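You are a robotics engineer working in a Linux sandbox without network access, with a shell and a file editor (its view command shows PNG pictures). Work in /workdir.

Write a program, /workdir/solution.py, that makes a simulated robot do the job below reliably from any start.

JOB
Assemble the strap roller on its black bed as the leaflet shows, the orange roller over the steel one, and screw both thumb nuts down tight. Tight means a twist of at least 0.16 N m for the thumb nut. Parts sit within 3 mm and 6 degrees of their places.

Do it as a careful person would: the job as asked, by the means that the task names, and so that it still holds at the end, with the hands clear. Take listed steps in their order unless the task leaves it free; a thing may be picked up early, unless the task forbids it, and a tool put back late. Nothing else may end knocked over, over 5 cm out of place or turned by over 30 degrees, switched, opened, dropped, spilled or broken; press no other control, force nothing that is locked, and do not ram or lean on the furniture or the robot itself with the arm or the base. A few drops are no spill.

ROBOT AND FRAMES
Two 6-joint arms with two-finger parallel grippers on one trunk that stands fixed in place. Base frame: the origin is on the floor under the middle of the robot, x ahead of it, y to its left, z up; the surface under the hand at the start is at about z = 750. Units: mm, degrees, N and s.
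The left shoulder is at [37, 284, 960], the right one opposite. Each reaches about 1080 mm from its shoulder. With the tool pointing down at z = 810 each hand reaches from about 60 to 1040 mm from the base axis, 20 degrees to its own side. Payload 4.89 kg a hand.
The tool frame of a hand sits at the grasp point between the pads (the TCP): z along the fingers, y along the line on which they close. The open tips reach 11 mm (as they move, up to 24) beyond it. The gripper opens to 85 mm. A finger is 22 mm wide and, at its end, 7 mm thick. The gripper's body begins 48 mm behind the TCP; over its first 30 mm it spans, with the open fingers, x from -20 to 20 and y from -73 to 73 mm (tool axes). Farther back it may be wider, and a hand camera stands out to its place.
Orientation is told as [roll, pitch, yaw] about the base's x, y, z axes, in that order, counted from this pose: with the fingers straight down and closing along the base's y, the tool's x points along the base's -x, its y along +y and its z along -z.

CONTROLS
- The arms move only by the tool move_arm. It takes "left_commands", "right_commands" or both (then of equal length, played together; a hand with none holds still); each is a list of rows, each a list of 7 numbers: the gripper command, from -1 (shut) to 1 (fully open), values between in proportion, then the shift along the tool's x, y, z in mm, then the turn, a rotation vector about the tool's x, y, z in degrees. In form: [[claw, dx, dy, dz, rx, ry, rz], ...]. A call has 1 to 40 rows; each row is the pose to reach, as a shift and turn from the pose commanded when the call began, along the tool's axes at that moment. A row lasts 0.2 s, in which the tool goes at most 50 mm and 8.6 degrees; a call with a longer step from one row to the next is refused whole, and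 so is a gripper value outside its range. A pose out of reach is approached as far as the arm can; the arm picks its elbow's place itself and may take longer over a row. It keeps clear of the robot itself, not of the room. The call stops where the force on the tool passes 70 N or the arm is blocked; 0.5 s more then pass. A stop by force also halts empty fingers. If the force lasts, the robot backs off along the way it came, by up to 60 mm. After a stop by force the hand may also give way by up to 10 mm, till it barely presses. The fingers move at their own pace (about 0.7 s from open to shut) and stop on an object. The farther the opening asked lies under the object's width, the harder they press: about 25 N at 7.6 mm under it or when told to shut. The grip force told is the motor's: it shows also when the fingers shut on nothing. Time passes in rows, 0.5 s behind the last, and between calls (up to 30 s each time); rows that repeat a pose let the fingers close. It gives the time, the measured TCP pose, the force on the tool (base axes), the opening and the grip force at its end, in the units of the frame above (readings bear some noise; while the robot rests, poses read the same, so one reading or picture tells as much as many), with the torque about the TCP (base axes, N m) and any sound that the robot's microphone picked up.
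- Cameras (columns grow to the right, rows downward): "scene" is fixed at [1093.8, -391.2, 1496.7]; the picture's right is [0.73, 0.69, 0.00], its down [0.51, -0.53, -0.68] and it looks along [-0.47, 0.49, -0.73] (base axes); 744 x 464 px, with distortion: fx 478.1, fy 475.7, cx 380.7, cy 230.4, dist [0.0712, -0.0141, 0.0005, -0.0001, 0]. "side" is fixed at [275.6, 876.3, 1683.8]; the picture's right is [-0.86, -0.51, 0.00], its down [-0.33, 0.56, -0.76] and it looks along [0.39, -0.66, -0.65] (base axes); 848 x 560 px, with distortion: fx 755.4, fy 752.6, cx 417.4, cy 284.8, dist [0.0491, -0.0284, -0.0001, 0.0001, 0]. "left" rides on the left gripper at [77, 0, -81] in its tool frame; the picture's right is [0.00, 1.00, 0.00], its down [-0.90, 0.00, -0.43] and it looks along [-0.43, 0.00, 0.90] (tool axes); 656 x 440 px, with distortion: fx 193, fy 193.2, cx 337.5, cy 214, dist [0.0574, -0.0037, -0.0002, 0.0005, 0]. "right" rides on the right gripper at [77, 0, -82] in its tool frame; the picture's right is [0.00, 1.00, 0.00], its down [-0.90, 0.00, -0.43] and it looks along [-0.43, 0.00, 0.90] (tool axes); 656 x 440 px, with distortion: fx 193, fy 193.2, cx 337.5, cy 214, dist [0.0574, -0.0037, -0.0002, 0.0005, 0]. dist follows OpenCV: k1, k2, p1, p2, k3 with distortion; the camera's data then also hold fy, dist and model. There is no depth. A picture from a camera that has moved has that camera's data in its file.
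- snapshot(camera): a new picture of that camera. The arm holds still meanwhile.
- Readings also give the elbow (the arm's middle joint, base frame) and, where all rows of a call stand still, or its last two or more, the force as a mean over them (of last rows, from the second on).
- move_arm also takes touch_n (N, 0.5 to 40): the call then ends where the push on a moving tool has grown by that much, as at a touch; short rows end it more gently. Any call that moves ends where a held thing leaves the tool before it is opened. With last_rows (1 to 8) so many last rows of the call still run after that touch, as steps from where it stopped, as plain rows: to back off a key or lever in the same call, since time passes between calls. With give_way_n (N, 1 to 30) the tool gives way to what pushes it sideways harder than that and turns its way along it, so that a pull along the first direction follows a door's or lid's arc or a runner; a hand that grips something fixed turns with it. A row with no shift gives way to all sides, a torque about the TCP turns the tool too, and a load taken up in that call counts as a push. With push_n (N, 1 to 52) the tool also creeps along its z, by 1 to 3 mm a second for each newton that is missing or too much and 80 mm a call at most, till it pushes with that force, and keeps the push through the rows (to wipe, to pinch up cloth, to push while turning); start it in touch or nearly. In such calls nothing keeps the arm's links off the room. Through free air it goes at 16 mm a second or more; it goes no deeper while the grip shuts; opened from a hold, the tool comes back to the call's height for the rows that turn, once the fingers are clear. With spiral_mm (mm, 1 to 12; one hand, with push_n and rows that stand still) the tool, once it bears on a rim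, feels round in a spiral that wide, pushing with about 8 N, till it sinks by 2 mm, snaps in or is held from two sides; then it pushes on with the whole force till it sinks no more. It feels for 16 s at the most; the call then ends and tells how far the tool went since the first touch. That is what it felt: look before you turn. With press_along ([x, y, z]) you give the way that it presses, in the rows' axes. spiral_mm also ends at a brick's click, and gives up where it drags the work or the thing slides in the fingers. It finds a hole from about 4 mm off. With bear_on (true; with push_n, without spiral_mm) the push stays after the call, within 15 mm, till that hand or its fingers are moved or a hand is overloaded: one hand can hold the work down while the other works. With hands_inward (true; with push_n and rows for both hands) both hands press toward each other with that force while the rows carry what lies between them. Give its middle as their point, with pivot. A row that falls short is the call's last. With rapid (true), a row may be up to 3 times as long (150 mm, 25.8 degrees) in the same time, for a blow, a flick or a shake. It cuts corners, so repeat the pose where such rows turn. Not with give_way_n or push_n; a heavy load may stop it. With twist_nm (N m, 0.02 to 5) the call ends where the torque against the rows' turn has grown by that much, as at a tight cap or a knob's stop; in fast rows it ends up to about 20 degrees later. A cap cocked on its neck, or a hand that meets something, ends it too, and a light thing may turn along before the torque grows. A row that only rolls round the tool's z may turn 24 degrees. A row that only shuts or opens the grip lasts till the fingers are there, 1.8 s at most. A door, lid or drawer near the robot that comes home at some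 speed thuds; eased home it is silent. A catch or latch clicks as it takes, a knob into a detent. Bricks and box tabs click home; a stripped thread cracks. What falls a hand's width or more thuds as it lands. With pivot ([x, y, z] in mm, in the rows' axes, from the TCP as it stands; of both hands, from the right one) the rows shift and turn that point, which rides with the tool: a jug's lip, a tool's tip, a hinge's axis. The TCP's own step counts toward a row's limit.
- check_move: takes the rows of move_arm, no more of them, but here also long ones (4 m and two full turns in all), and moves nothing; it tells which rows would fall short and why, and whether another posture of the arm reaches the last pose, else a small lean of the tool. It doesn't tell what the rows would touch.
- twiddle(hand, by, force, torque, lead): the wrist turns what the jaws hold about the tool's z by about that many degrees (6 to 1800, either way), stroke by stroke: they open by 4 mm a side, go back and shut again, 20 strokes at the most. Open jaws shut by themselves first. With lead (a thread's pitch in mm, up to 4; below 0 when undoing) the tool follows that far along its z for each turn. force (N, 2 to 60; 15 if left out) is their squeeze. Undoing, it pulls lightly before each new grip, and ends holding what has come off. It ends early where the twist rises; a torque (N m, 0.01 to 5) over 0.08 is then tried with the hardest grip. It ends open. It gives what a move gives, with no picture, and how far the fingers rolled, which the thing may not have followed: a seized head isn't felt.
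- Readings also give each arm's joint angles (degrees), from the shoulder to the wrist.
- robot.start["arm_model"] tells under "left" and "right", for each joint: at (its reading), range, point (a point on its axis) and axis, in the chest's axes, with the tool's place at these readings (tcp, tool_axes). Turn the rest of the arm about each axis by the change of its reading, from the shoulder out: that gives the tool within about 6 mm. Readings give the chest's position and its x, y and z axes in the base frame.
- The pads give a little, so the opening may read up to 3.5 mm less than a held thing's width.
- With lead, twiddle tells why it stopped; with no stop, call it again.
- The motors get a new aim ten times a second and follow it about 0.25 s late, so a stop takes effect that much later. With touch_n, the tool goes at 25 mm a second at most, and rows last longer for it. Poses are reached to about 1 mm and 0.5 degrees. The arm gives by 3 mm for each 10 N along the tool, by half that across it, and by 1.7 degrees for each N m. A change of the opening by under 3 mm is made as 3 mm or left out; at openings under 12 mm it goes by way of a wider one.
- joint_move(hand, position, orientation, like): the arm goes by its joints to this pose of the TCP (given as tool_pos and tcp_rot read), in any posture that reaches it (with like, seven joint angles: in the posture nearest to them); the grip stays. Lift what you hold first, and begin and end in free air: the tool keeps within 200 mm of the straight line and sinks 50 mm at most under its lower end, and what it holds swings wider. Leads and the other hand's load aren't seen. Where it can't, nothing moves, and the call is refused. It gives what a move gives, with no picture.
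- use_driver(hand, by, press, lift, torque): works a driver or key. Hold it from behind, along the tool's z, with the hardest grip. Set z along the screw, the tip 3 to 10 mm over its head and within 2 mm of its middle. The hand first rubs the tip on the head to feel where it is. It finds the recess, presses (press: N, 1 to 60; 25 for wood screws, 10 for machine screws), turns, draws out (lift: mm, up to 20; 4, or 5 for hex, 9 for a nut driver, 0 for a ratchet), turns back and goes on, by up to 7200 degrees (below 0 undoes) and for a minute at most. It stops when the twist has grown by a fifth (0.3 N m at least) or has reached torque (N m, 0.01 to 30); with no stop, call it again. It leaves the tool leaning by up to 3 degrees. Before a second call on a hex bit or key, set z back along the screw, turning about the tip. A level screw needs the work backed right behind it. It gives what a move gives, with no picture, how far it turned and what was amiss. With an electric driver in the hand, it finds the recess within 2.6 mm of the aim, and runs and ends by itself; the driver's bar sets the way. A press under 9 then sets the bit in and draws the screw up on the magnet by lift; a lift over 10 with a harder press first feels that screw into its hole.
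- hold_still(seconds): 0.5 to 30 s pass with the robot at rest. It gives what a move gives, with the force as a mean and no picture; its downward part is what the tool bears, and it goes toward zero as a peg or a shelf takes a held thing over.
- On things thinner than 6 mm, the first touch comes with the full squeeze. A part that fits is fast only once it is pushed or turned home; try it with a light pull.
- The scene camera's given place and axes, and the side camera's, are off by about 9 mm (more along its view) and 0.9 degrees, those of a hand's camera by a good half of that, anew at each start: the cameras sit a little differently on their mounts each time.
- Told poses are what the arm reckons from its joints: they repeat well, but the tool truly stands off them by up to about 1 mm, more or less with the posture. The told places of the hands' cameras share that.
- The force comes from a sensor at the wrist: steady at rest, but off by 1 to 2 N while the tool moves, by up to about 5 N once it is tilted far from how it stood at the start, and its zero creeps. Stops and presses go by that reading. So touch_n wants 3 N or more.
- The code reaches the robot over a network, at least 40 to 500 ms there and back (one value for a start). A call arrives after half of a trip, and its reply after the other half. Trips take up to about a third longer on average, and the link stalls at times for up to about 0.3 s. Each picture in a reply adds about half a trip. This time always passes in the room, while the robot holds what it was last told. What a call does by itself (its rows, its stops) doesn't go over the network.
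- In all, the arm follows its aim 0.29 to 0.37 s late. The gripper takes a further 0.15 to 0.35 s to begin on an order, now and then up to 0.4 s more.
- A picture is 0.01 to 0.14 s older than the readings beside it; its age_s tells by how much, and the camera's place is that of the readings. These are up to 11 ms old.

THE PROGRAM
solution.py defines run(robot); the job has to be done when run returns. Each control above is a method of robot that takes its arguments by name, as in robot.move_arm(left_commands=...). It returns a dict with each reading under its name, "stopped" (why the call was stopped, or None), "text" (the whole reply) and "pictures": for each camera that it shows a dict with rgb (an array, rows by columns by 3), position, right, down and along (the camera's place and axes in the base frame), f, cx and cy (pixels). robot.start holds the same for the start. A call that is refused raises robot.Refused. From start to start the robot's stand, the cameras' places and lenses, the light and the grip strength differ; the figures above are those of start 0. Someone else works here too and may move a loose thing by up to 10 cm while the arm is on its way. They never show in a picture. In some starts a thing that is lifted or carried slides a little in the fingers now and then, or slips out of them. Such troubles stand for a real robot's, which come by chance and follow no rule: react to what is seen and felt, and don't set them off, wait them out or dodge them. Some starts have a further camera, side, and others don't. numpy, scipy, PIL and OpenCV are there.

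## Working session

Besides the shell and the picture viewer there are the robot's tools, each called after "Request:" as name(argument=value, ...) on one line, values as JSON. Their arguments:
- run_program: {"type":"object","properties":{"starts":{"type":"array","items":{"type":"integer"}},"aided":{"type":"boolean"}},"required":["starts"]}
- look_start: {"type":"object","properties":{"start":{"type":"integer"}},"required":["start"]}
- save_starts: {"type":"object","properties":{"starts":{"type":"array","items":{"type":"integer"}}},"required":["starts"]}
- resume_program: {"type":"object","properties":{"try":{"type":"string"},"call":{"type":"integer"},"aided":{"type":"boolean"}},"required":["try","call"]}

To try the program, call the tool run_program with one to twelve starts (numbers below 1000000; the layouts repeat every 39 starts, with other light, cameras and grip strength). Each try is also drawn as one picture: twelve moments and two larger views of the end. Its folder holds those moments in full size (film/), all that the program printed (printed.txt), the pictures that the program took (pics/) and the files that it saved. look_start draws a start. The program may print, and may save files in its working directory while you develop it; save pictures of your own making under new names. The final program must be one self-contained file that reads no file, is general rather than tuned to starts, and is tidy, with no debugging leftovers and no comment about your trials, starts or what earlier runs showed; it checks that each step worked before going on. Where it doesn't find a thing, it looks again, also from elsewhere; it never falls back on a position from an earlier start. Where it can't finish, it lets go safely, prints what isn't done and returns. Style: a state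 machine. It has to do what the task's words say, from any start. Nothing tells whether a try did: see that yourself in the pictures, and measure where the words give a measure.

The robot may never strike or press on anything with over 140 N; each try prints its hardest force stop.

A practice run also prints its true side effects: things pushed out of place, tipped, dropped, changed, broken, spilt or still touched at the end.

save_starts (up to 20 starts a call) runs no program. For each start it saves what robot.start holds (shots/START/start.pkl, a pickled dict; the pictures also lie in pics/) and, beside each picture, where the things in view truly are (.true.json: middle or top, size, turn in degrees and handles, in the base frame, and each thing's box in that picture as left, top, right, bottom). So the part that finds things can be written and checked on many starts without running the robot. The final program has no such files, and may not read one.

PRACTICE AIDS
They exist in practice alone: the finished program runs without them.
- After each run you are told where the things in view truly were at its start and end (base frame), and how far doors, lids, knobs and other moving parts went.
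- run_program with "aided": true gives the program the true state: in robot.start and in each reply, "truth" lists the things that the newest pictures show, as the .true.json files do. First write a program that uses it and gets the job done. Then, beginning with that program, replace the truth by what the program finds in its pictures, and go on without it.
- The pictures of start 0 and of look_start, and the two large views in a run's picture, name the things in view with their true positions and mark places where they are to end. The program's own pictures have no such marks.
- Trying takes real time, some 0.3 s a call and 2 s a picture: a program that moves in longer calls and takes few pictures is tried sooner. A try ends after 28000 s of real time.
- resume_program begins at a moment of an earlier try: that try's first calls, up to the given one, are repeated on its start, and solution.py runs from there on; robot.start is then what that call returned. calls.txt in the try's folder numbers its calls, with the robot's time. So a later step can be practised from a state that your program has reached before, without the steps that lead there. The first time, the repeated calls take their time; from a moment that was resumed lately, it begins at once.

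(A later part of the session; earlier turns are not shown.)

```bash
cd /workdir && cat src/p3_*.py
```

```text
# ---------------------------------------------------------------- seeing

ARM_ERROR = np.array([0.6, 0.6, 0.5, 0.002, 0.002, 0.002])
MOUNT_ERROR = np.array([5, 5, 6, 0.012, 0.012, 0.012])
ON_A_SURFACE = np.array([8, 8, 0.3, 0.002, 0.002, 0.2])
ANY_WAY = np.array([6, 6, 6, 0.15, 0.15, 0.15])
FINE = (1.5, 1.0, 0.8, 0.7, 0.6)
DIRECTIONS = 8
EDGE_TRUST = 60.0    # a thing's edges in one picture weigh at most as much as this many samples
BLOOM = 0.5          # pixels by which a full contrast shifts an edge toward its dark side


def camera_pose(picture):
    u, _, v = np.linalg.svd(np.column_stack([picture["right"], picture["down"], picture["along"]]))
    return pose(picture["position"], u @ v)


def ramp(values, low, high):
    return np.clip((values - low) / (high - low), 0, 1)


def colour_share(rgb, colour):
    """How well pixels fit a part's colour, from 0 to 1, in light from deep shade to glare."""
    r, g, b = np.moveaxis(rgb, -1, 0)
    top = np.maximum(np.maximum(r, g), b) + 10
    if colour == "green":
        return ramp((g - r) / top, 0.0, 0.12) * ramp((g - b) / top, -0.04, 0.02)
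    if colour == "blue":
        return ramp((b - r) / top, 0.1, 0.3) * ramp((b - g) / top, -0.04, 0.03)
    if colour == "orange":
        return ramp((r - b) / top, 0.25, 0.45) * ramp((r - g) / (r - b + 10).clip(1), 0.3, 0.45)
    if colour == "brass":
        return (ramp((r - b) / top, 0.25, 0.5) * ramp((r - g) / (r - b + 10).clip(1), 0.55, 0.42)
                * ramp((r - g) / top, -0.12, -0.03))
    grey = ramp((top - 10 - np.minimum(np.minimum(r, g), b)) / top, 0.6, 0.4)
    return grey * ramp(top, 230, 170) if colour == "black" else grey


class View:
    """A picture of a hand's camera. Its fix is the twist from the told pose of the tool to the true one."""

    def __init__(self, hand, picture):
        self.hand, self.opening = hand, round(hand.opening)
        self.image = cv2.GaussianBlur(picture["rgb"].astype(np.float32), (0, 0), 0.7)
        self.focal = np.array([picture["f"], picture.get("fy", picture["f"])])
        self.centre = np.array([picture["cx"], picture["cy"]])
        self.distortion = np.array(picture.get("dist", np.zeros(5)), float)
        self.told, self.fix = hand.tool, np.zeros(6)
        self.maps = {}

    @property
    def tool(self):
        return nudged(self.told, self.fix)

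    @property
    def camera(self):
        return self.tool @ self.hand.mount

    def project(self, points):
        """Pixels of points, their derivatives by the points, and which of them lie well inside the picture."""
        camera = self.camera
        local = (points - camera[:3, 3]) @ camera[:3, :3]
        depth = np.maximum(local[:, 2:], 1.0)
        flat = local[:, :2] / depth
        x, y = flat.T
        k1, k2, p1, p2, k3 = self.distortion
        r = np.minimum(x * x + y * y, 4.0)
        swell = 1 + r * (k1 + r * (k2 + r * k3))
        skew = np.c_[2 * p1 * x * y + p2 * (r + 2 * x * x), p1 * (r + 2 * y * y) + 2 * p2 * x * y]
        pixels = (flat * swell[:, None] + skew) * self.focal + self.centre
        slope = (camera[:3, :2].T - flat[:, :, None] * camera[:3, 2]) * (self.focal * swell[:, None] / depth)[:, :, None]
        inside = (depth[:, 0] > 20) & (r < 2.5) & ((pixels > 8) & (pixels < np.array(self.image.shape[1::-1]) - 8)).all(1)
        return pixels, slope, inside

    def sample(self, pixels):
        pixels = pixels.astype(np.float32)
        return cv2.remap(self.image, pixels[..., 0], pixels[..., 1], cv2.INTER_CUBIC, borderMode=cv2.BORDER_REPLICATE)

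    def showing(self, thing, scene):
        """The thing's edge samples that this picture shows, and their share of those that face the camera."""
        place, eye, shape = thing.place(self.tool), self.camera[:3, 3], thing.kind.shape
        facing = shape.seen_from(apply(inverse(place), eye))
        points = apply(place, shape.points[facing])
        inside = self.project(points)[2] & (np.linalg.norm(points - eye, axis=1) < 650)
        index, points = facing[inside], points[inside]
        screens = [hand_body(self.opening, False).at(self.tool)]
        for other in scene:
            if other is not thing and other.pose is not None and other.holder in (None, self.hand):
                screens.append(other.kind.shape.body.at(other.place(self.tool)))
        index = index[~Boxes.join(screens).hides(eye, points, -0.3 if thing.holder else 0.8)]
        return index, len(index) / max(len(facing), 1)

    def match(self, thing, index, width):
        """Looks for edges across the thing's samples: their points, pixel gradients, offsets, support and lengths."""
        place, shape = thing.place(self.tool), thing.kind.shape
        points = apply(place, shape.points[index])
        pixels, slope, _ = self.project(points)
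        along = (slope @ (shape.along[index] @ place[:3, :3].T)[:, :, None])[:, :, 0]
        length = np.minimum(np.linalg.norm(along, axis=1) * shape.length[index], 4.0)
        along = unit(along)
        across = along[:, ::-1] * [1, -1]
        steps = np.arange(-int(5 * width) - 4, int(5 * width) + 5) / 2
        line = pixels[:, None] + across[:, None] * steps[:, None]
        before, middle, after = (self.sample(line + shift * along[:, None]) for shift in (-1, 0, 1))
        profile = (before + middle + after) / 3
        rise = np.linalg.norm(profile[:, 2:] - profile[:, :-2], axis=2)
        sideways = np.linalg.norm(after - before, axis=2)[:, 2:-2] / 2
        left, peak, right = rise[:, :-2], rise[:, 1:-1], rise[:, 2:]
        found = (peak > left) & (peak >= right)
        offsets = steps[2:-2] + found * 0.25 * (left - right) / np.minimum(left - 2 * peak + right, -1e-6)
        bright = profile.mean(2) + 10
        offsets = offsets + BLOOM * (bright[:, 4:] - bright[:, :-4]) / (bright[:, 4:] + bright[:, :-4])
        strength = np.maximum(peak - 1.5 * sideways, 0) * 160 / (profile[:, 2:-2].max(2) + 60)
        weights = found * strength / (strength + 10) * np.exp(-offsets ** 2 / (2 * width ** 2))
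        support = weights.sum(1)
        offset = (weights * offsets).sum(1) / (support + 1e-9)
        return points, (across[:, None] @ slope)[:, 0], offset, support, length

    def colour_fit(self, thing, index):
        """How well the faces next to the thing's samples have its colour."""
        place, shape = thing.place(self.tool), thing.kind.shape
        rays = unit(apply(inverse(place), self.camera[:3, 3]) - shape.points[index])
        faces = np.where(((rays * shape.face[index]).sum(1) < (rays * shape.other_face[index]).sum(1))[:, None],
                         shape.face[index], shape.other_face[index])
        pixels = self.project(apply(place, shape.points[index] - 2.5 * faces))[0]
        return colour_share(self.sample(pixels[None])[0], thing.kind.colour).mean()


def fit(views, scene, free, widths=FINE, calibrate=False):
    """Moves the free things, each within its spread, until the models' edges lie on those of the pictures.

    To calibrate, it also moves the cameras on their mounts and the tool in each view.
    """
    used = [t for t in scene if t.pose is not None and (t in free or t.base in free)]
    hands = list({id(v.hand): v.hand for v in views}.values()) if calibrate else []
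    moving = views if calibrate else []
    column = {id(item): 6 * k for k, item in enumerate([*hands, *moving, *free])}
    starts = {thing: thing.pose for thing in free}
    spread = np.concatenate([MOUNT_ERROR] * len(hands) + [ARM_ERROR] * len(moving) + list(free.values()))
    for turn, width in enumerate(widths):
        if turn % 3 == 0:
            shown = [(v, t, v.showing(t, scene)[0]) for v in views for t in used if t.holder in (None, v.hand)]
        errors = [h.mount_error for h in hands] + [v.fix for v in moving] + [difference(t.pose, starts[t]) for t in free]
        normal, pull = np.diag(spread ** -2.0), -np.concatenate(errors) / spread ** 2
        for view, thing, index in shown:
            if len(index) < 4:
                continue
            points, gradient, offset, support, length = view.match(thing, index, width)
            weight = support / (support + 0.15) * length / 3
            weight /= (1 + weight.sum() / EDGE_TRUST) * max(width, 0.7) ** 2

            def lever(frame, axes=LEVEL):
                return np.c_[gradient @ axes, np.cross(points - frame[:3, 3], gradient) @ axes]

            terms = {id(t): lever(t.place(view.tool), t.frame(view.tool)[:3, :3]) for t in (thing, thing.base) if t in free}
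            if calibrate:
                terms.update({id(view): -lever(view.tool), id(view.hand): -lever(view.camera, view.camera[:3, :3])})
            rows = np.hstack(list(terms.values()))
            at = np.concatenate([column[key] + np.arange(6) for key in terms])
            normal[np.ix_(at, at)] += rows.T @ (rows * weight[:, None])
            pull[at] += rows.T @ (weight * offset)
        change = iter(np.linalg.solve(normal, pull).reshape(-1, 6))
        for hand in hands:
            hand.mount_error = hand.mount_error + next(change)
        for view in moving:
            view.fix = view.fix + next(change)
        for thing in free:
            thing.pose = nudged(thing.pose, next(change))


def balanced_mean(values, weights, directions):
    """Halfway between the mean of the values and their mean in the direction where they are lowest."""
    mean = np.average(values, weights=weights)
    floor = 0.04 * weights.sum() * np.eye(3)
    found, whole = (directions.T @ (directions * w[:, None]) for w in (weights * values, weights))
    return (mean + eigh(found + mean * floor, whole + floor, eigvals_only=True)[0]) / 2


def evidence(thing, views, scene, least_share=0.2):
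    """How well the pictures bear out the pose of a thing and all it carries, from 0 to 1; None if they hide it."""
    scores, weights = [], []
    for view, piece in product(views, [thing] + [t for t in scene if t.base is thing]):
        index, share = view.showing(piece, scene)
        if share > least_share and len(index) >= 12:
            _, gradient, _, support, length = view.match(piece, index, 0.8)
            edges = balanced_mean(support / (support + 0.15), length, unit(gradient))
            scores.append(edges * (0.4 + 0.6 * min(1.0, view.colour_fit(piece, index) / 0.6)))
            weights.append(length.sum() * share)
    return np.average(scores, weights=weights) if scores else None


def search_maps(view):
    """The picture without distortion, and per direction how near each pixel is to an edge that runs that way."""
    if not view.maps:
        lens = np.array([[view.focal[0], 0, view.centre[0]], [0, view.focal[1], view.centre[1]], [0, 0, 1]])
        image = cv2.undistort(view.image, lens, view.distortion)
        dx, dy = (cv2.Sobel(image, cv2.CV_32F, *order) / 8 for order in ((1, 0), (0, 1)))
        cos, sin = (dx * dx - dy * dy).sum(2), (2 * dx * dy).sum(2)
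        energy = np.hypot(cos, sin) + 1e-6
        strength = np.sqrt(energy) * 160 / (image.max(2) + 60)
        strength = strength ** 2 / (strength ** 2 + 8 ** 2)
        layers = []
        for angle in np.arange(DIRECTIONS) * 2 * np.pi / DIRECTIONS:
            layer = strength * ramp((cos * np.cos(angle) + sin * np.sin(angle)) / energy, 0.45, 0.9)
            layers.append(cv2.GaussianBlur(cv2.dilate(layer.astype(np.float32), np.ones((2, 2))), (0, 0), 0.7))
        view.maps = {"image": image, "edges": np.array(layers)}
    return view.maps


def pinhole_cells(view, points, shifts):
    """Flat pixel numbers in the search maps for all points under all shifts; 0 where they leave the picture."""
    camera = view.camera
    lens = np.array([[view.focal[0], 0, view.centre[0] + 0.5], [0, view.focal[1], view.centre[1] + 0.5], [0, 0, 1]])
    to_pixels = camera[:3, :3] @ lens.T
    base, moved = ((points - camera[:3, 3]) @ to_pixels).astype(np.float32), (shifts @ to_pixels).astype(np.float32)
    scale = 1 / np.maximum(moved[:, None, 2] + base[:, 2], 10)
    u, v = (((moved[:, None, k] + base[:, k]) * scale).astype(np.int32) for k in (0, 1))
    rows, columns = view.image.shape[:2]
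    return np.where((u > 0) & (u < columns) & (v > 0) & (v < rows), v * columns + u, 0)


def covered(view, things):
    """The pixels of the search maps that the hand and the given things take up."""
    mask = np.zeros(view.image.shape[:2], np.uint8)
    boxes = Boxes.join([hand_body(view.opening, False).at(view.tool), bodies(things)])
    for middle, axes, half in zip(boxes.middle, boxes.axes, boxes.half):
        local = apply(inverse(view.camera), middle + (SIGNS * (half + 0.5)) @ axes.T)
        if local[:, 2].min() > 5:
            corners = local[:, :2] / local[:, 2:] * view.focal + view.centre
            cv2.fillConvexPoly(mask, cv2.convexHull(np.round(corners).astype(np.int32)), 1)
    mask[0, 0] = 1
    return mask.astype(bool)


def candidates(kind, views, known, spots, turns, count):
    """The poses that match the pictures best, coarsely, among all the given spots and (turn, offset) pairs."""
    shape, layers = kind.shape, []
    likely, seen = np.zeros(len(spots)), np.zeros(len(spots))
    for view in views:
        maps, hidden = search_maps(view), covered(view, known)
        colour = colour_share(maps["image"], kind.colour).astype(np.float32)
        layers.append((view, np.where(hidden, 0.3, maps["edges"]).astype(np.float32).ravel(),
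                       np.where(hidden, 0.4, colour).ravel()))
        cells = pinhole_cells(view, np.array([turn @ shape.core + offset for turn, offset in (turns[0], turns[-1])]), spots)
        near = cv2.dilate(cv2.blur(colour * ~hidden, (3, 3)), np.ones((5, 5))).ravel()
        likely += near[cells].max(1)
        seen += ~hidden.ravel()[cells].all(1)
    spots = spots[(seen > 0) & (likely > 0.3 * seen)]
    tiles = np.unique(np.floor(spots / 70), axis=0, return_inverse=True)[1].ravel()
    results = []
    for tile in np.unique(tiles):
        group = spots[tiles == tile]
        centre = group.mean(0)
        nearest = sorted((layer for layer in layers if layer[0].project(centre[None])[2][0]),
                         key=lambda layer: np.linalg.norm(layer[0].camera[:3, 3] - centre))[:3]
        for turn, offset in turns if nearest else []:
            place, total, weight = pose(centre + offset, turn), 0.0, 0.0
            for view, edges, colour in nearest:
                eye = view.camera[:3, 3]
                index = shape.outline_from(tuple(np.round(unit(apply(inverse(place), eye)) * 8)))
                points = apply(place, shape.points[index])
                along = (view.project(points)[1] @ (shape.along[index] @ turn.T)[:, :, None])[:, :, 0]
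                layer = np.round(np.arctan2(-along[:, 0], along[:, 1]) * DIRECTIONS / np.pi).astype(int) % DIRECTIONS
                inner = apply(place, (shape.points[index[::3]] + shape.core) / 2)
                cells = pinhole_cells(view, np.vstack([points, inner]), group - centre)
                score = edges[cells[:, :len(index)] + layer * colour.size].mean(1)
                closeness = np.linalg.norm(eye - centre) ** -2
                total = total + closeness * score * (0.4 + 0.6 * colour[cells[:, len(index):]].mean(1))
                weight += closeness
            for _ in range(3):
                best = np.argmax(total)
                results.append((total[best] / weight, pose(group[best] + offset, turn)))
                total[np.linalg.norm(group - group[best], axis=1) < 6] = 0.0
    return distinct(kind, [place for _, place in sorted(results, key=lambda result: -result[0])], count, 6.0)


def distinct(kind, places, count, apart):
    """The first few of the poses that differ from those before them."""
    chosen = []
    for place in places:
        if len(chosen) < count and all(mismatch(kind, place, other) > apart for other in chosen):
            chosen.append(place)
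    return chosen


class Clues:
    """Per pixel of a view: the depth of the known things, the fit of a colour, and the edges that may be a part's."""

    def __init__(self, view, colour, known):
        self.view, self.rows, self.columns = view, *view.image.shape[:2]
        maps, camera = search_maps(view), view.camera
        rays = np.dstack([*(np.moveaxis(np.indices((self.columns, self.rows)).T - view.centre, -1, 0) / view.focal[:, None, None]),
                          np.ones((self.rows, self.columns))])
        few = cv2.resize(rays, None, fx=0.25, fy=0.25)
        screens = Boxes.join([hand_body(view.opening, False).at(view.tool), bodies(known)])
        depth = screens.first_hit(camera[:3, 3], apply(camera, few.reshape(-1, 3)), -0.1).clip(1, 2000)
        self.depth = cv2.resize(depth.reshape(few.shape[:2]), (self.columns, self.rows)).ravel()
        self.surface = apply(camera, rays.reshape(-1, 3) * self.depth[:, None])
        self.colour = colour_share(maps["image"], colour).astype(np.float32).ravel()
        self.any_edge = cv2.dilate(maps["edges"].max(0), np.ones((3, 3))).ravel()
        self.edges = maps["edges"].ravel()

    def look_up(self, local):
        """The pixel numbers of points in the camera's frame, and which of the points are in sight."""
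        scale = 1 / np.maximum(local[..., 2], 10)
        u, v = ((local[..., k] * scale * float(self.view.focal[k]) + float(self.view.centre[k] + 0.5)).astype(np.int32) for k in (0, 1))
        inside = (u > 0) & (u < self.columns) & (v > 0) & (v < self.rows)
        cells = (v * self.columns + u) * inside
        return cells, inside & (local[..., 2] < self.depth.take(cells) + 4)

    def discount(self, others, known):
        """Weakens the edges of known things, and those that all views show at the same spot of a known surface."""
        shared, sighted = np.ones(len(self.depth)), False
        for other in others:
            cells, seen = other.look_up(apply(inverse(other.view.camera), self.surface))
            shared, sighted = np.minimum(shared, np.where(seen, other.any_edge[cells], 1.0)), sighted | seen
        explained = np.zeros(len(self.depth))
        for thing in known:
            points = apply(thing.place(), thing.kind.shape.points[self.view.showing(thing, known)[0]])
            explained[pinhole_cells(self.view, points, np.zeros((1, 3)))] = 1
        explained = np.maximum(cv2.dilate(explained.reshape(self.rows, -1), np.ones((3, 3))).ravel(), np.where(sighted, shared, 0.5))
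        edges = np.float32(self.edges.reshape(DIRECTIONS, -1) * (1 - 0.65 * explained)).reshape(DIRECTIONS, self.rows, -1)
        self.sharp = edges.copy()
        for layer in edges:
            for _ in range(6):
                layer[:] = np.maximum(layer, 0.8 * cv2.dilate(layer, np.ones((3, 3))))
        self.edges = edges.ravel()


class SlantSearch:
    """Finds a part that lies at any slant, on or against known things, by many short climbs from random poses."""

    def __init__(self, kind, views, known):
        self.shape, self.random = kind.shape, np.random.default_rng(0)
        self.clues = [Clues(view, kind.colour, known) for view in views]
        for clues in self.clues:
            clues.discount([other for other in self.clues if other is not clues], known)

    def scores(self, turns, places):
        """How well the pictures show the part's edges and colour in each of the poses."""
        shape, total = self.shape, 0.0
        for clues in self.clues:
            view, edges, colour = clues.view, clues.edges, clues.colour
            axes, offsets = view.camera[:3, :3], places - view.camera[:3, 3]
            toward = np.round(-4 * unit((offsets[:, None] @ turns)[:, 0]))
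            _, first, which = np.unique(toward @ [1, 9, 81], return_index=True, return_inverse=True)
            index = np.array([shape.outline_from(tuple(direction)) for direction in toward[first]])
            inner = 0.75 * shape.points[index[:, ::2]] + 0.25 * shape.core
            to_camera, middles = np.float32(turns.transpose(0, 2, 1) @ axes), np.float32(offsets @ axes)[:, None]
            points, along, inner = (np.float32(table)[which] @ to_camera for table in (shape.points[index], shape.along[index], inner))
            points += middles
            du, dv = (along[..., k] * points[..., 2] - points[..., k] * along[..., 2] for k in (0, 1))
            layer = np.round(np.arctan2(-du, dv) * (DIRECTIONS / np.pi)).astype(np.int32) % DIRECTIONS
            cells, seen = clues.look_up(points)
            score = np.where(seen, edges.take(cells + layer * colour.size), 0.35).mean(1)
            cells, seen = clues.look_up(inner + middles)
            total = total + score * (0.2 + 0.8 * np.where(seen, colour.take(cells), 0.5).mean(1))
        return total

    def promising(self, spots):
        """The spots that show the part's colour where they are in sight."""
        fits, sights = 0.0, 0.0
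        for clues in self.clues:
            view, colour = clues.view, clues.colour
            cells, seen = clues.look_up(apply(inverse(view.camera), spots))
            near = cv2.dilate(cv2.blur(colour.reshape(view.image.shape[:2]), (3, 3)), np.ones((3, 3))).ravel()
            fits, sights = fits + near[cells] * seen, sights + seen
        return spots[(sights > 1) & (fits > 0.5 * sights)]

    @staticmethod
    def crowding(places, scores):
        """How many better poses lie in the same neighbourhood as each pose."""
        cells = np.floor(places / 30) @ [1, 100, 10000]
        order = np.lexsort((-scores, cells))
        return (np.arange(len(order)) - np.searchsorted(cells[order], cells[order]))[np.argsort(order)]

    def climb(self, spots):
        """The best poses that are reached from among the spots; the best comes first."""
        spots, turns, places = self.promising(spots), [], []
        for _ in range(min(40, 2 * len(spots))):
            turns.append(Rotation.random(4000, self.random).as_matrix())
            places.append(self.random.choice(spots, 4000))
        if not turns:
            return []
        scores, turns, places = map(np.concatenate, (list(map(self.scores, turns, places)), turns, places))
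        arms = np.array([np.linalg.norm(np.cross(self.shape.points, axis), axis=1).max() for axis in LEVEL])
        for climbers, stride in ((1000, 6.0), (500, 4.0), (250, 3.0), (100, 2.0)):
            kept = np.argsort(-scores * 0.8 ** (self.crowding(places, scores) * 20 / climbers))[:climbers]
            turns, places, scores = turns[kept], places[kept], scores[kept]
            parents = np.arange(4000) % climbers
            for _ in range(12):
                steps = self.random.normal(size=(4000, 6)) * self.random.uniform(0.3, stride, (4000, 1))
                tried = turns[parents] @ Rotation.from_rotvec(steps[:, 3:] / arms).as_matrix(), places[parents] + steps[:, :3]
                reached = self.scores(*tried)
                best = reached.reshape(-1, climbers).argmax(0) * climbers + np.arange(climbers)
                best = best[reached[best] > scores]
                for old, new in zip((turns, places, scores), (*tried, reached)):
                    old[parents[best]] = new[best]
        return [pose(places[k], turns[k]) for k in np.argsort(-scores)]


def nearest_alike(kind, place, turn):
    """The same pose of a symmetric part, told with the axes that are nearest to the given ones."""
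    options = place[:3, :3] @ np.array(kind.alike or [LEVEL])
    return pose(place[:3, 3], options[np.argmax((options * turn).sum((1, 2)))])


def mismatch(kind, place, other):
    """The largest distance between matching points of a part in two poses."""
    points = kind.shape.points[::15]
    place = nearest_alike(kind, place, other[:3, :3])
    return np.linalg.norm(apply(place, points) - apply(other, points), axis=1).max()


def resting_turns(kind, rests, frame):
    """(turn, offset) pairs for all headings of the given ways to rest."""
    step = np.degrees(3.5 / np.linalg.norm(kind.shape.points[:, :2], axis=1).max())
    return [(about(Z, heading) @ frame[:3, :3] @ turn, height * Z) for turn, height, period in rests
            for heading in np.linspace(0, period, int(np.ceil(period / min(step, 15))), endpoint=False)]


def grid(xs, ys, step):
    return np.array([(x, y, 0.0) for x in np.arange(xs[0], xs[1] + 0.1, step) for y in np.arange(ys[0], ys[1] + 0.1, step)])


def best_pose(thing, places, views, scene, spread):
    """Refines each pose against the pictures, and returns the best with its evidence. The thing keeps its own pose."""
    kept, best = thing.pose, (0.0, None)
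    for place in places:
        thing.pose = place
        fit(views, scene, {thing: spread}, (2.5, 1.8, 1.3, 1.0, 0.8, 0.7))
        best = max(best, (evidence(thing, views, scene) or 0.0, thing.pose), key=lambda result: result[0])
    thing.pose = kept
    return best
```

```bash
cd /workdir && cat src/p4_*.py src/p5_*.py
```

```text
# ---------------------------------------------------------------- moving

REACH_MARGIN = 4.0
WRIST_LIMIT = 166.0
LEAN_LIMIT = 65.0


class Trouble(Exception):
    """A step did not go as planned."""


def shifted(place, shift):
    place = place.copy()
    place[..., :3, 3] += shift
    return place


def raised(place, height):
    return shifted(place, np.multiply.outer(height, Z))


def backed(tool, distance):
    return tool @ pose(-distance * Z)


def lean_of(place, up=1):
    """The angle between a pose's z and the vertical."""
    return np.degrees(np.arccos(np.clip(up * place[..., 2, 2], -1, 1)))


class Hand:
    """One arm: its geometry, its camera's mount and its commands."""

    def __init__(self, robot, name):
        self.robot, self.name = robot, name
        self.side = 1 if name == "left" else -1
        model, chest = robot.start["arm_model"][name], np.array(robot.start["chest position"])
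        self.shoulder = chest + model["point"][0]
        self.read(robot.start)
        self.aim, self.asked = self.tool, FULL_OPENING
        self.told_mount = inverse(self.tool) @ camera_pose(robot.start["pictures"][name])
        self.mount_error = np.zeros(6)
        self.held = None

    @property
    def mount(self):
        return self.told_mount @ nudged(np.eye(4), self.mount_error)

    @property
    def downward(self):
        return (-self.aim[2, :3]).tolist()

    def read(self, reply):
        turn = Rotation.from_euler("xyz", reply[self.name + "_tcp_rot"], degrees=True).as_matrix()
        self.tool = pose(reply[self.name + "_tool_pos"], turn @ DOWN)
        self.opening = reply[self.name + "_opening"]
        self.force = np.array(reply[self.name + "_wrist_force"])
        self.torque = np.array(reply[self.name + "_ft_torque"])
        self.reply = reply

    def wrist(self, tool):
        """Where the hand's and the forearm's ends of the wrist are, and the arm's sideways axis."""
        near = tool[..., :3, 3] - HAND_LENGTH * tool[..., :3, 2]
        x, y, _ = np.moveaxis(near - self.shoulder, -1, 0)
        heading = np.arctan2(y, x) + self.side * np.arcsin(np.minimum(1.0, SIDE_OFFSET / np.hypot(x, y)))
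        sideways = np.stack([-np.sin(heading), np.cos(heading), 0 * heading], -1)
        return near, near - WRIST_OFFSET * unit(np.cross(tool[..., :3, 2], sideways)), sideways

    def reach(self, tool):
        """How much farther the arm could stretch at this pose, and how far its last joint is turned."""
        near, far, sideways = self.wrist(tool)
        span = far - self.shoulder
        stretch = np.sqrt((span ** 2).sum(-1) - (span * sideways).sum(-1) ** 2)
        x, y = (((far - near) * tool[..., :3, k]).sum(-1) for k in (0, 1))
        return UPPER_ARM + FOREARM - stretch, np.degrees(np.arctan2(y, x))

    def reaches(self, tool, margin=REACH_MARGIN):
        spare, roll = self.reach(tool)
        return (spare >= margin) & (np.abs(roll) <= WRIST_LIMIT) & (lean_of(tool, -1) < LEAN_LIMIT)

    def inward(self, tool):
        return unit((self.shoulder - self.wrist(tool)[1]) * [1, 1, 0])

    def within_reach(self, tool):
        """The pose, drawn toward the shoulder as far as the arm's length demands."""
        for _ in range(3):
            tool = shifted(tool, self.inward(tool) * max(0.0, REACH_MARGIN - self.reach(tool)[0]))
        return tool

    def body(self, tool, opening):
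        """The gripper, and where it leans far also the wrist."""
        gripper = hand_body(round(opening)).at(tool)
        if lean_of(tool, -1) < 20:
            return gripper
        near, far, sideways = self.wrist(tool)
        ahead = unit(near - far)
        return Boxes.join([gripper, Boxes([beam(near, far, sideways, 45, 45), beam(
            far - 55 * self.side * sideways, far + 180 * self.side * sideways, ahead, 50, 50)])])

    def between(self, start, goal):
        """A function that gives the poses along a straight move; the wrist turns the way that its limits allow."""
        swings, spins = [], []
        for tool in (start, goal):
            axis = np.cross(-Z, tool[:3, 2])
            swings.append(unit(axis) * lean_of(tool, -1))
            upright = about(swings[-1], -1) @ tool[:3, :3] @ DOWN
            spins.append(np.degrees(np.arctan2(upright[1, 0], upright[0, 0])))
        rolled = self.reach(goal)[1] - self.reach(start)[1]
        spins[1] += 360 * np.round((rolled - spins[1] + spins[0]) / 360)

        def at(share):
            swing, spin, place = ((1 - share) * a + share * b for a, b in (swings, spins, (start[:3, 3], goal[:3, 3])))
            return pose(place, about(swing, 1) @ about(Z, spin) @ DOWN)

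        return at, np.linalg.norm(goal[:3, 3] - start[:3, 3]), np.hypot(np.linalg.norm(swings[1] - swings[0]), spins[1] - spins[0])

    def rows(self, tools):
        """The poses as commands, with turns that run on past a half turn."""
        rows, before = [], np.zeros(3)
        for tool in tools:
            step = inverse(self.aim) @ tool
            turn = np.degrees(rotvec(step[:3, :3]))
            before = turn - 360 * unit(turn) * (np.linalg.norm(turn - before) > 180)
            rows.append(np.r_[2 * self.asked / FULL_OPENING - 1, step[:3, 3], before].tolist())
        return rows

    def play(self, tools, opening=None, **options):
        """Runs the poses as rows, and returns why the move was stopped, if it was."""
        self.asked = self.asked if opening is None else min(max(opening, 0.0), FULL_OPENING)
        for first in range(0, len(tools), 40):
            chunk = tools[first:first + 40]
            self.read(self.robot.move_arm(**{self.name + "_commands": self.rows(chunk)}, **options))
            stopped = self.reply["stopped"]
            self.aim = self.tool if "push_n" in options else self.aim_after([self.aim, *chunk], stopped)
            self.check_grip()
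            if stopped:
                return stopped
        return None

    def aim_after(self, way, stopped):
        """The pose that stands commanded after a move along the way."""
        if stopped and "on the row's line" in stopped:
            line = [nudged(a, share * difference(b, a)) for a, b in zip(way, way[1:]) for share in np.linspace(0, 1, 20)]
            return min(line, key=lambda tool: np.linalg.norm(difference(tool, self.tool) * [1, 1, 1, 60, 60, 60]))
        lag = difference(self.tool, way[-1])
        astray = np.linalg.norm(lag[:3]) > 1.2 + 0.35 * np.linalg.norm(self.force) or np.linalg.norm(lag[3:]) > 0.02
        return self.tool if stopped or astray else way[-1]

    def check_grip(self):
        left = "left the tool" in (self.reply["stopped"] or "")
        if self.held and (left or self.opening < min(jaw.width for jaw in self.held.kind.jaws) - 4):
            self.held.go_missing()
            raise Trouble("the part has left the fingers")

    def follow(self, way, step=None, opening=None, **options):
        """Moves through the poses in straight lines, by a step in each row, and slower at the ends and corners."""
        way, step = [self.aim, *way], step or (22.0 if self.held else 42.0)
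        legs = [self.between(start, goal) for start, goal in zip(way, way[1:])]
        marks = np.cumsum([0] + [max(length / step, angle / 6.8, 1e-3) for _, length, angle in legs])
        headings = unit(np.diff([tool[:3, 3] for tool in way], axis=0))
        corners = marks[np.r_[True, (headings[1:] * headings[:-1]).sum(1) < 0.6, True]]
        tools, done = [], 0.0
        while done < marks[-1]:
            done = min(marks[-1], done + min(1.0, max(0.35, 6 / step) + 0.5 * np.abs(corners - done).min()))
            leg = np.searchsorted(marks, done) - 1
            tools.append(legs[leg][0]((done - marks[leg]) / (marks[leg + 1] - marks[leg])))
        return self.play(tools, opening, **options)

    def settle(self, goal):
        """Goes to a pose nearby, and makes up for what a load or friction holds the arm back."""
        self.follow([goal], 8.0)
        error = difference(goal, self.tool)
        if np.linalg.norm(error[:3]) > 0.7:
            self.play([nudged(self.aim, error)] * 2)

    def roll(self, angle, step, advance=0.0, **options):
        """Turns the hand about its own axis, and advances along it."""
        shares = np.linspace(0, 1, 1 + int(np.ceil(abs(angle) / step + 1e-6)))[1:]
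        return self.play([self.aim @ pose(share * advance * Z, about(Z, share * angle)) for share in shares], **options)

    def tighten(self, angle, torque):
        """Screws in what is between the fingers, by the angle at most, and tells whether it took the torque."""
        self.read(self.robot.twiddle(hand=self.name, by=angle, lead=PITCH, torque=torque))
        self.aim, self.asked = self.tool, self.opening
        return "rose to the torque asked" in (self.reply["stopped"] or "")

    def set_fingers(self, opening):
        self.play([self.aim] * 2, opening)

    def rest(self):
        self.read(self.robot.hold_still(seconds=0.5))
        self.check_grip()

    def look(self):
        self.rest()
        return View(self, self.robot.snapshot(camera=self.name)["pictures"][self.name])


# ---------------------------------------------------------------- planning

APPROACH = 55.0      # the fingers come and go along this much of the tool's axis
LIFT = 25.0          # a part leaves its rest, and comes to it, along this much of the vertical
SLACK = 5.0          # the fingers open at least this much wider than a part
LEAST_GAP = 0.3
RELAY_COST = 6.0


@dataclass(eq=False)
class Transfer:
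    """One pick and place. The grip is the tool's pose in the part's frame; the target is its seat or a rest."""
    hand: Hand
    grip: np.ndarray
    width: float
    source: np.ndarray
    target: np.ndarray
    to_seat: bool
    cost: float


def corners_of(body):
    return (body.middle[:, None] + (SIGNS * body.half[:, None]) @ body.axes.transpose(0, 2, 1)).reshape(-1, 3)


def grip_at(jaw, angle, sign, tip):
    """The tool's pose in the part's frame, leaning about the closing axis, with the middle of the tips at a point."""
    z = about(jaw.axis, angle) @ (X if jaw.axis[2] else -Z)
    return pose(tip - z * tip_length(jaw.width), np.column_stack([np.cross(sign * jaw.axis, z), sign * jaw.axis, z]))


def preferred_tips(kind, jaw):
    """(lean, point of the tips, cost) of the grips that serve to mount a part."""
    for angle, (i, point), (j, past) in product((*np.arange(-180, 180, 7.5), -3, 3), enumerate(jaw.points), enumerate(jaw.passes)):
        if abs(angle) <= kind.swing:
            yield angle, point + past * grip_at(jaw, angle, 1, 0)[:3, 2], 1.2 * kind.jaws.index(jaw) + 0.8 * ((i + 1) // 2 + j)


def makeshift_tips(kind, jaw):
    """The same of all further grips that get enough of the faces between the pads to move a part that lies badly."""
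    middle, _, half = jaw.between
    half = half * (1 - jaw.axis)
    face = middle + half * np.array(list(product(np.linspace(-0.9, 0.9, 10), repeat=3)))
    area, stride = 4 * half[half > 0].prod(), max(4.5, half.max() / 3.5)
    for angle in range(-180, 180, 15) if kind.swing == 180 else ():
        x, _, z = grip_at(jaw, angle, 1, 0)[:3, :3].T
        for aside, depth in product(np.arange(-3, 4) * stride, (5, 9, 14, 22)):
            under = np.abs(face @ x - middle @ x - aside) < 11
            tip = (face[under] @ z).min(initial=99) + depth
            held = face[under & (face @ z < tip)]
            if area * len(held) / len(face) > min(110, 0.45 * area):
                lever = np.linalg.norm((held.mean(0) - kind.shape.core) * (1 - jaw.axis))
                yield angle, x * (middle @ x + aside) + z * tip, 3 + (lever / 15) ** 2 + 150 * len(face) / area / len(held)


@lru_cache(maxsize=None)
def grips_for(kind, tips):
    """Ways to hold a part: (tool's pose in the part's frame, width, cost)."""
    grips = []
    for jaw in kind.jaws:
        for angle, tip, cost in tips(kind, jaw):
            tools = [grip_at(jaw, angle, sign, tip) for sign in (1, -1)]
            grips += [(tool, jaw.width, cost) for tool in tools if hand_body(jaw.width + 4).at(tool).gap(kind.shape.body, 2.0) > 1]
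    return grips


def way_out(hand, tool):
    return [hand.within_reach(backed(tool, distance)) for distance in (APPROACH / 2, APPROACH)]


def clearance(hand, tool, width, lift, obstacles, slack=SLACK):
    """The least room around the hand as it comes and goes, with and without the part. Room below counts for more."""
    gap = hand.body(raised(tool, 1.5), width + slack).gap(obstacles, 10.0)
    if gap < LEAST_GAP:
        return gap
    stations = [*((raised(tool, height), width) for height in np.linspace(0, lift, 3)),
                *((place, width + slack) for place in way_out(hand, tool))]
    return min(gap, *(hand.body(raised(place, 1.5), opening).gap(obstacles, 10.0) for place, opening in stations))


def tightness_cost(gap):
    return np.where(gap < LEAST_GAP, np.inf, 3.0 * ramp(gap, 9, 1) ** 2 + 4.0 * ramp(gap, 2, 0))


def posture_costs(hand, places, lifts, tools, rows, columns):
    """What grips at places, both given by their numbers, cost the arm in lean, turn and stretch."""
    costs = np.full(len(rows), np.inf)
    upright = -(places[rows, 2, :3] * tools[columns, :3, 2]).sum(1) > np.cos(np.radians(LEAN_LIMIT))
    poses = places[rows[upright]] @ tools[columns[upright]]
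    spare, roll = hand.reach(poses)
    spare = np.minimum(spare, hand.reach(raised(poses, lifts[rows[upright]]))[0])
    cost = (lean_of(poses, -1) / 22) ** 2 + (roll / 120) ** 2 + 1.5 * ramp(spare, 30, 0) ** 2
    costs[upright] = np.where((spare < REACH_MARGIN) | (np.abs(roll) > WRIST_LIMIT - 8), np.inf, cost)
    return costs


def standing_on(board, obstacles):
    """The obstacles that rise above the board."""
    tall = corners_of(obstacles)[:, 2].reshape(-1, 8).max(1) > board[2, 3] + 2
    return Boxes.of(obstacles.middle[tall], obstacles.axes[tall], obstacles.half[tall])


def free_spots(board, obstacles, near):
    """A few spots of the board with room around them, near the given points; the best comes first."""
    spots = apply(board, grid(np.add(BOARD_X, (25, -25)), np.add(BOARD_Y, (25, -25)), 12))
    above = standing_on(board, obstacles)
    room = np.array([Boxes([(spot + 30 * Z, LEVEL, (0, 0, 30))]).gap(above, 50.0) for spot in spots])
    merit = room - 0.06 * sum(np.linalg.norm(spots - point, axis=1) for point in near) - 0.1 * spots[:, 0]
    taken = []
    for spot in spots[np.argsort(-merit)]:
        if len(taken) < 6 and all(np.linalg.norm(spot - other) > 40 for other in taken):
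            taken.append(spot)
    return taken


def resting_places(kind, board, obstacles, near):
    """Poses on free spots of the board where a part can be set down and taken anew."""
    places, above = [], standing_on(board, obstacles)
    for spot, (turn, height, _), heading in product(free_spots(board, obstacles, near), kind.rests, range(0, 360, 30)):
        place = pose(spot + height * Z, about(Z, heading) @ board[:3, :3] @ turn)
        body = kind.shape.body.at(place)
        corners = apply(inverse(board), corners_of(body))
        if within(corners, BOARD_X, BOARD_Y).all() and corners[:, 2].min() < 1 and body.gap(above, 10.0) > 8:
            places.append(place)
    return places


def cheapest_chain(costs, first, sources, rests, seats):
    """The cheapest (place, grip) pairs that lead from a source over up to two rests to a seat, and their cost."""
    reached = first if first is not None else costs[sources].min(0)
    history, best = [], (np.inf, 0, 0)
    for relays in range(3 if len(rests) else 1):
        total = reached + costs[seats].min(0)
        best = min(best, (total.min(), relays, total.argmin()))
        if relays == 2 or not len(rests) or best[0] < reached.min() + RELAY_COST:
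            break
        put = reached + costs[rests]
        taken = put.min(1)[:, None] + costs[rests] + RELAY_COST
        history.append((put.argmin(1), taken.argmin(0)))
        reached = taken.min(0)
    cost, relays, grip = best
    chain = [(seats[costs[seats, grip].argmin()], grip)]
    for put_with, taken_from in reversed(history[:relays]):
        rest = taken_from[grip]
        chain += [(rests[rest], grip), (rests[rest], put_with[rest])]
        grip = put_with[rest]
    if first is None:
        chain.append((sources[costs[sources, grip].argmin()], grip))
    return cost, chain[::-1]


def floor_costs(kind, places, grips):
    """What it costs the hand to keep off the surface on which the part rests, at each place with each grip."""
    outlines = np.array([apply(tool, corners_of(hand_body(width + SLACK))) for _, tool, width, _ in grips], np.float32)
    ups, which = np.unique(places[:, 2, :3].round(2), axis=0, return_inverse=True)
    gaps = [(outlines @ up.astype(np.float32)).min(1) - (kind.shape.points @ up).min() + 1.5 for up in ups]
    return tightness_cost(np.reshape(gaps, (len(ups), len(grips))))[which.ravel()]


def best_transfer(part, step, seat, hands, obstacles, lift, stops):
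    """The first transfer of the best way to get the part to its seat, by way of the given rests if need be."""
    kind, place = part.kind, part.place()
    alike = [pose(turn=turn) for turn in kind.alike]
    groups = [[place @ turn for turn in alike], stops, [seat @ turn for turn in alike]]
    places = np.array([p for group in groups for p in group])
    sources, rests, seats = np.split(np.arange(len(places)), np.cumsum([len(group) for group in groups])[:2])
    lifts = np.repeat([lift, LIFT, step.entry + 8], [len(group) for group in groups])
    grips = [(hand, *grip) for hand in hands for grip in grips_for(kind, preferred_tips)]
    if part.holder:
        grips.insert(0, (part.holder, inverse(part.pose), round(part.holder.opening), 0.0))
    mounting = len(grips)
    grips += [(hand, *grip) for hand in hands if stops for grip in grips_for(kind, makeshift_tips)]
    tools = np.array([tool for _, tool, _, _ in grips])
    floor = np.zeros((len(places), len(grips)), np.float32)
    floor[rests], floor[seats, mounting:] = floor_costs(kind, places[rests], grips), np.inf
    costs = np.zeros_like(floor) + np.float32([cost / 2 for *_, cost in grips])
    for hand in hands:
        wanted = np.isfinite(floor) & np.array([grip[0] is hand for grip in grips])
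        costs[wanted] += posture_costs(hand, places, lifts, tools, *np.nonzero(wanted))
    if kind is NUT:
        leans = lean_of(seat @ tools, -1)
        costs[seats] += np.where(leans < 5, leans, np.inf)
    first = np.r_[0.0, np.full(len(grips) - 1, np.inf)] if part.holder else None
    total, checked = costs + floor, np.zeros(costs.shape, bool)
    for batch in range(400):
        cost, chain = cheapest_chain(total, first, sources, rests, seats)
        if cost == np.inf:
            break
        if all(checked[link] for link in chain):
            hand, tool, width, _ = grips[chain[0][1]]
            source, target = (place, chain[0][0]) if part.holder else (places[chain[0][0]], chain[1][0])
            return Transfer(hand, tool, width, source, places[target], target in seats, cost)
        for link in [link for link in chain if not checked[link]]:
            rows = next((group for group in (sources, seats) if link[0] in group), np.array(link[:1]))
            waiting = np.where(checked[rows], np.inf, total[rows])
            cheapest = np.unravel_index(np.argsort(waiting, None)[:min(batch, np.isfinite(waiting).sum())], waiting.shape)
            for row, column in {link, *zip(rows[cheapest[0]], cheapest[1])}:
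                hand, tool, width, _ = grips[column]
                gap = clearance(hand, places[row] @ tool, width, lifts[row], obstacles)
                total[row, column], checked[row, column] = costs[row, column] + tightness_cost(gap), True
    return None


def plan_transfer(part, step, seat, hands, board, obstacles, lift=LIFT):
    """How to move a part next, from where it lies or is held: to its seat, or to a rest for a new grip. None if no way."""
    direct = best_transfer(part, step, seat, hands, obstacles, lift, [])
    if direct and direct.cost < RELAY_COST + 2:
        return direct
    stops = resting_places(part.kind, board, obstacles, (part.place()[:3, 3], seat[:3, 3]))
    return best_transfer(part, step, seat, hands, obstacles, lift, stops) or direct


def plan_drag(part, hands, board, obstacles):
    """A hand, a pose of its shut fingers on top of a part, and a level shift that gains the part room. None if no way."""
    place, above = part.place(), standing_on(board, obstacles)
    body, eye = part.kind.shape.body.at(place), raised(place, 200.0)[:3, 3]
    top = eye - body.first_hit(eye, [eye - Z])[0] * Z

    def merit(shift):
        gaps = [body.at(pose(share * shift + 3 * Z)).gap(above) for share in (0.2, 0.6, 1.0)]
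        return sum(gaps) + 3 * min(gaps) - 0.2 * abs(shift @ place[:3, 1]) - 0.05 * shift[0]

    for shift in sorted((35 * about(Z, angle) @ X for angle in range(0, 360, 30)), key=merit, reverse=True)[:3]:
        for lean, side, heading, hand in product(range(0, 45, 10), range(0, 360, 45), (0, 45, -45, 90, -90, 135, -135), hands):
            turn = about(about(Z, side) @ X, lean) @ about(Z, heading) @ DOWN
            tool = pose(top - tip_length(0) * turn[:, 2], turn)
            way = [shifted(tool, share * shift + height * Z) for share, height in product((0, 0.5, 1), (3, LIFT))]
            if hand.reaches(np.array(way)).all() and all(hand.body(station, 0).gap(obstacles) > 2 for station in way):
                return hand, tool, shift
    return None


def hump(values):
    """The least profile above the values that rises once and falls once, a little wider than they are."""
    wide = np.maximum.reduce([values, np.r_[values[1:], values[-1]], np.r_[values[0], values[:-1]]])
    return np.minimum(np.maximum.accumulate(wide), np.maximum.accumulate(wide[::-1])[::-1])


def plan_route(hand, goal, opening, obstacles):
    """Poses that lead to the goal over the obstacles and within reach; a part in the fingers stays low."""
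    start, part = hand.aim, hand.held
    at, length, angle = hand.between(start, goal)
    line = np.array([at(share) for share in np.linspace(0, 1, 2 + int(max(length / 15, angle / 8)))])
    inward = hand.inward(line)
    lowest = min(start[2, 3], goal[2, 3])
    heights = np.full(len(line), lowest) if part else line[:, 2, 3].copy()
    draws, room = np.zeros(len(line)), 12.0 if part else 18.0

    @lru_cache(maxsize=None)
    def fault(k, height, draw):
        tool = shifted(line[k], (height - line[k, 2, 3]) * Z + draw * inward[k])
        if hand.reach(tool)[0] < REACH_MARGIN - 0.5:
            return 0.0, 6.0
        body = Boxes.join([hand.body(tool, opening)] + ([part.kind.shape.body.at(part.place(tool))] if part else []))
        return 8.0 * (body.gap(obstacles, room) < room), 0.0

    for _ in range(80):
        way = list(zip(range(len(line)), hump(heights), hump(draws)))
        faults = np.array([fault(*station) for station in way])
        if not faults.any():
            return [shifted(line[k], (height - line[k, 2, 3]) * Z + draw * inward[k]) for k, height, draw in way] + [goal]
        heights = np.where(faults[:, 0], hump(heights) + faults[:, 0], heights)
        draws = np.where(faults[:, 1], hump(draws) + faults[:, 1], draws)
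    raise Trouble("no free way leads there")


def vantage(hand, point, distance, heading, tilt, obstacles):
    """A free pose, as near to the wish as the arm allows, from which the hand's camera sees the point; or None."""
    axis = np.cross(unit((point - hand.shoulder) * [1, 1, 0]), Z)
    for lean, farther in sorted(product(range(0, 50, 4), range(0, 160, 20)), key=lambda wish: wish[0] * 4 + wish[1]):
        turn = about(axis, lean) @ about(Z, heading) @ about(Y, -tilt) @ DOWN
        tool = pose(point - turn @ apply(hand.mount, (distance + farther) * unit([0, -0.12, 1])), turn)
        if hand.reaches(tool, 10.0) and hand.body(tool, FULL_OPENING).gap(obstacles) > 22:
            return tool
    return None
```

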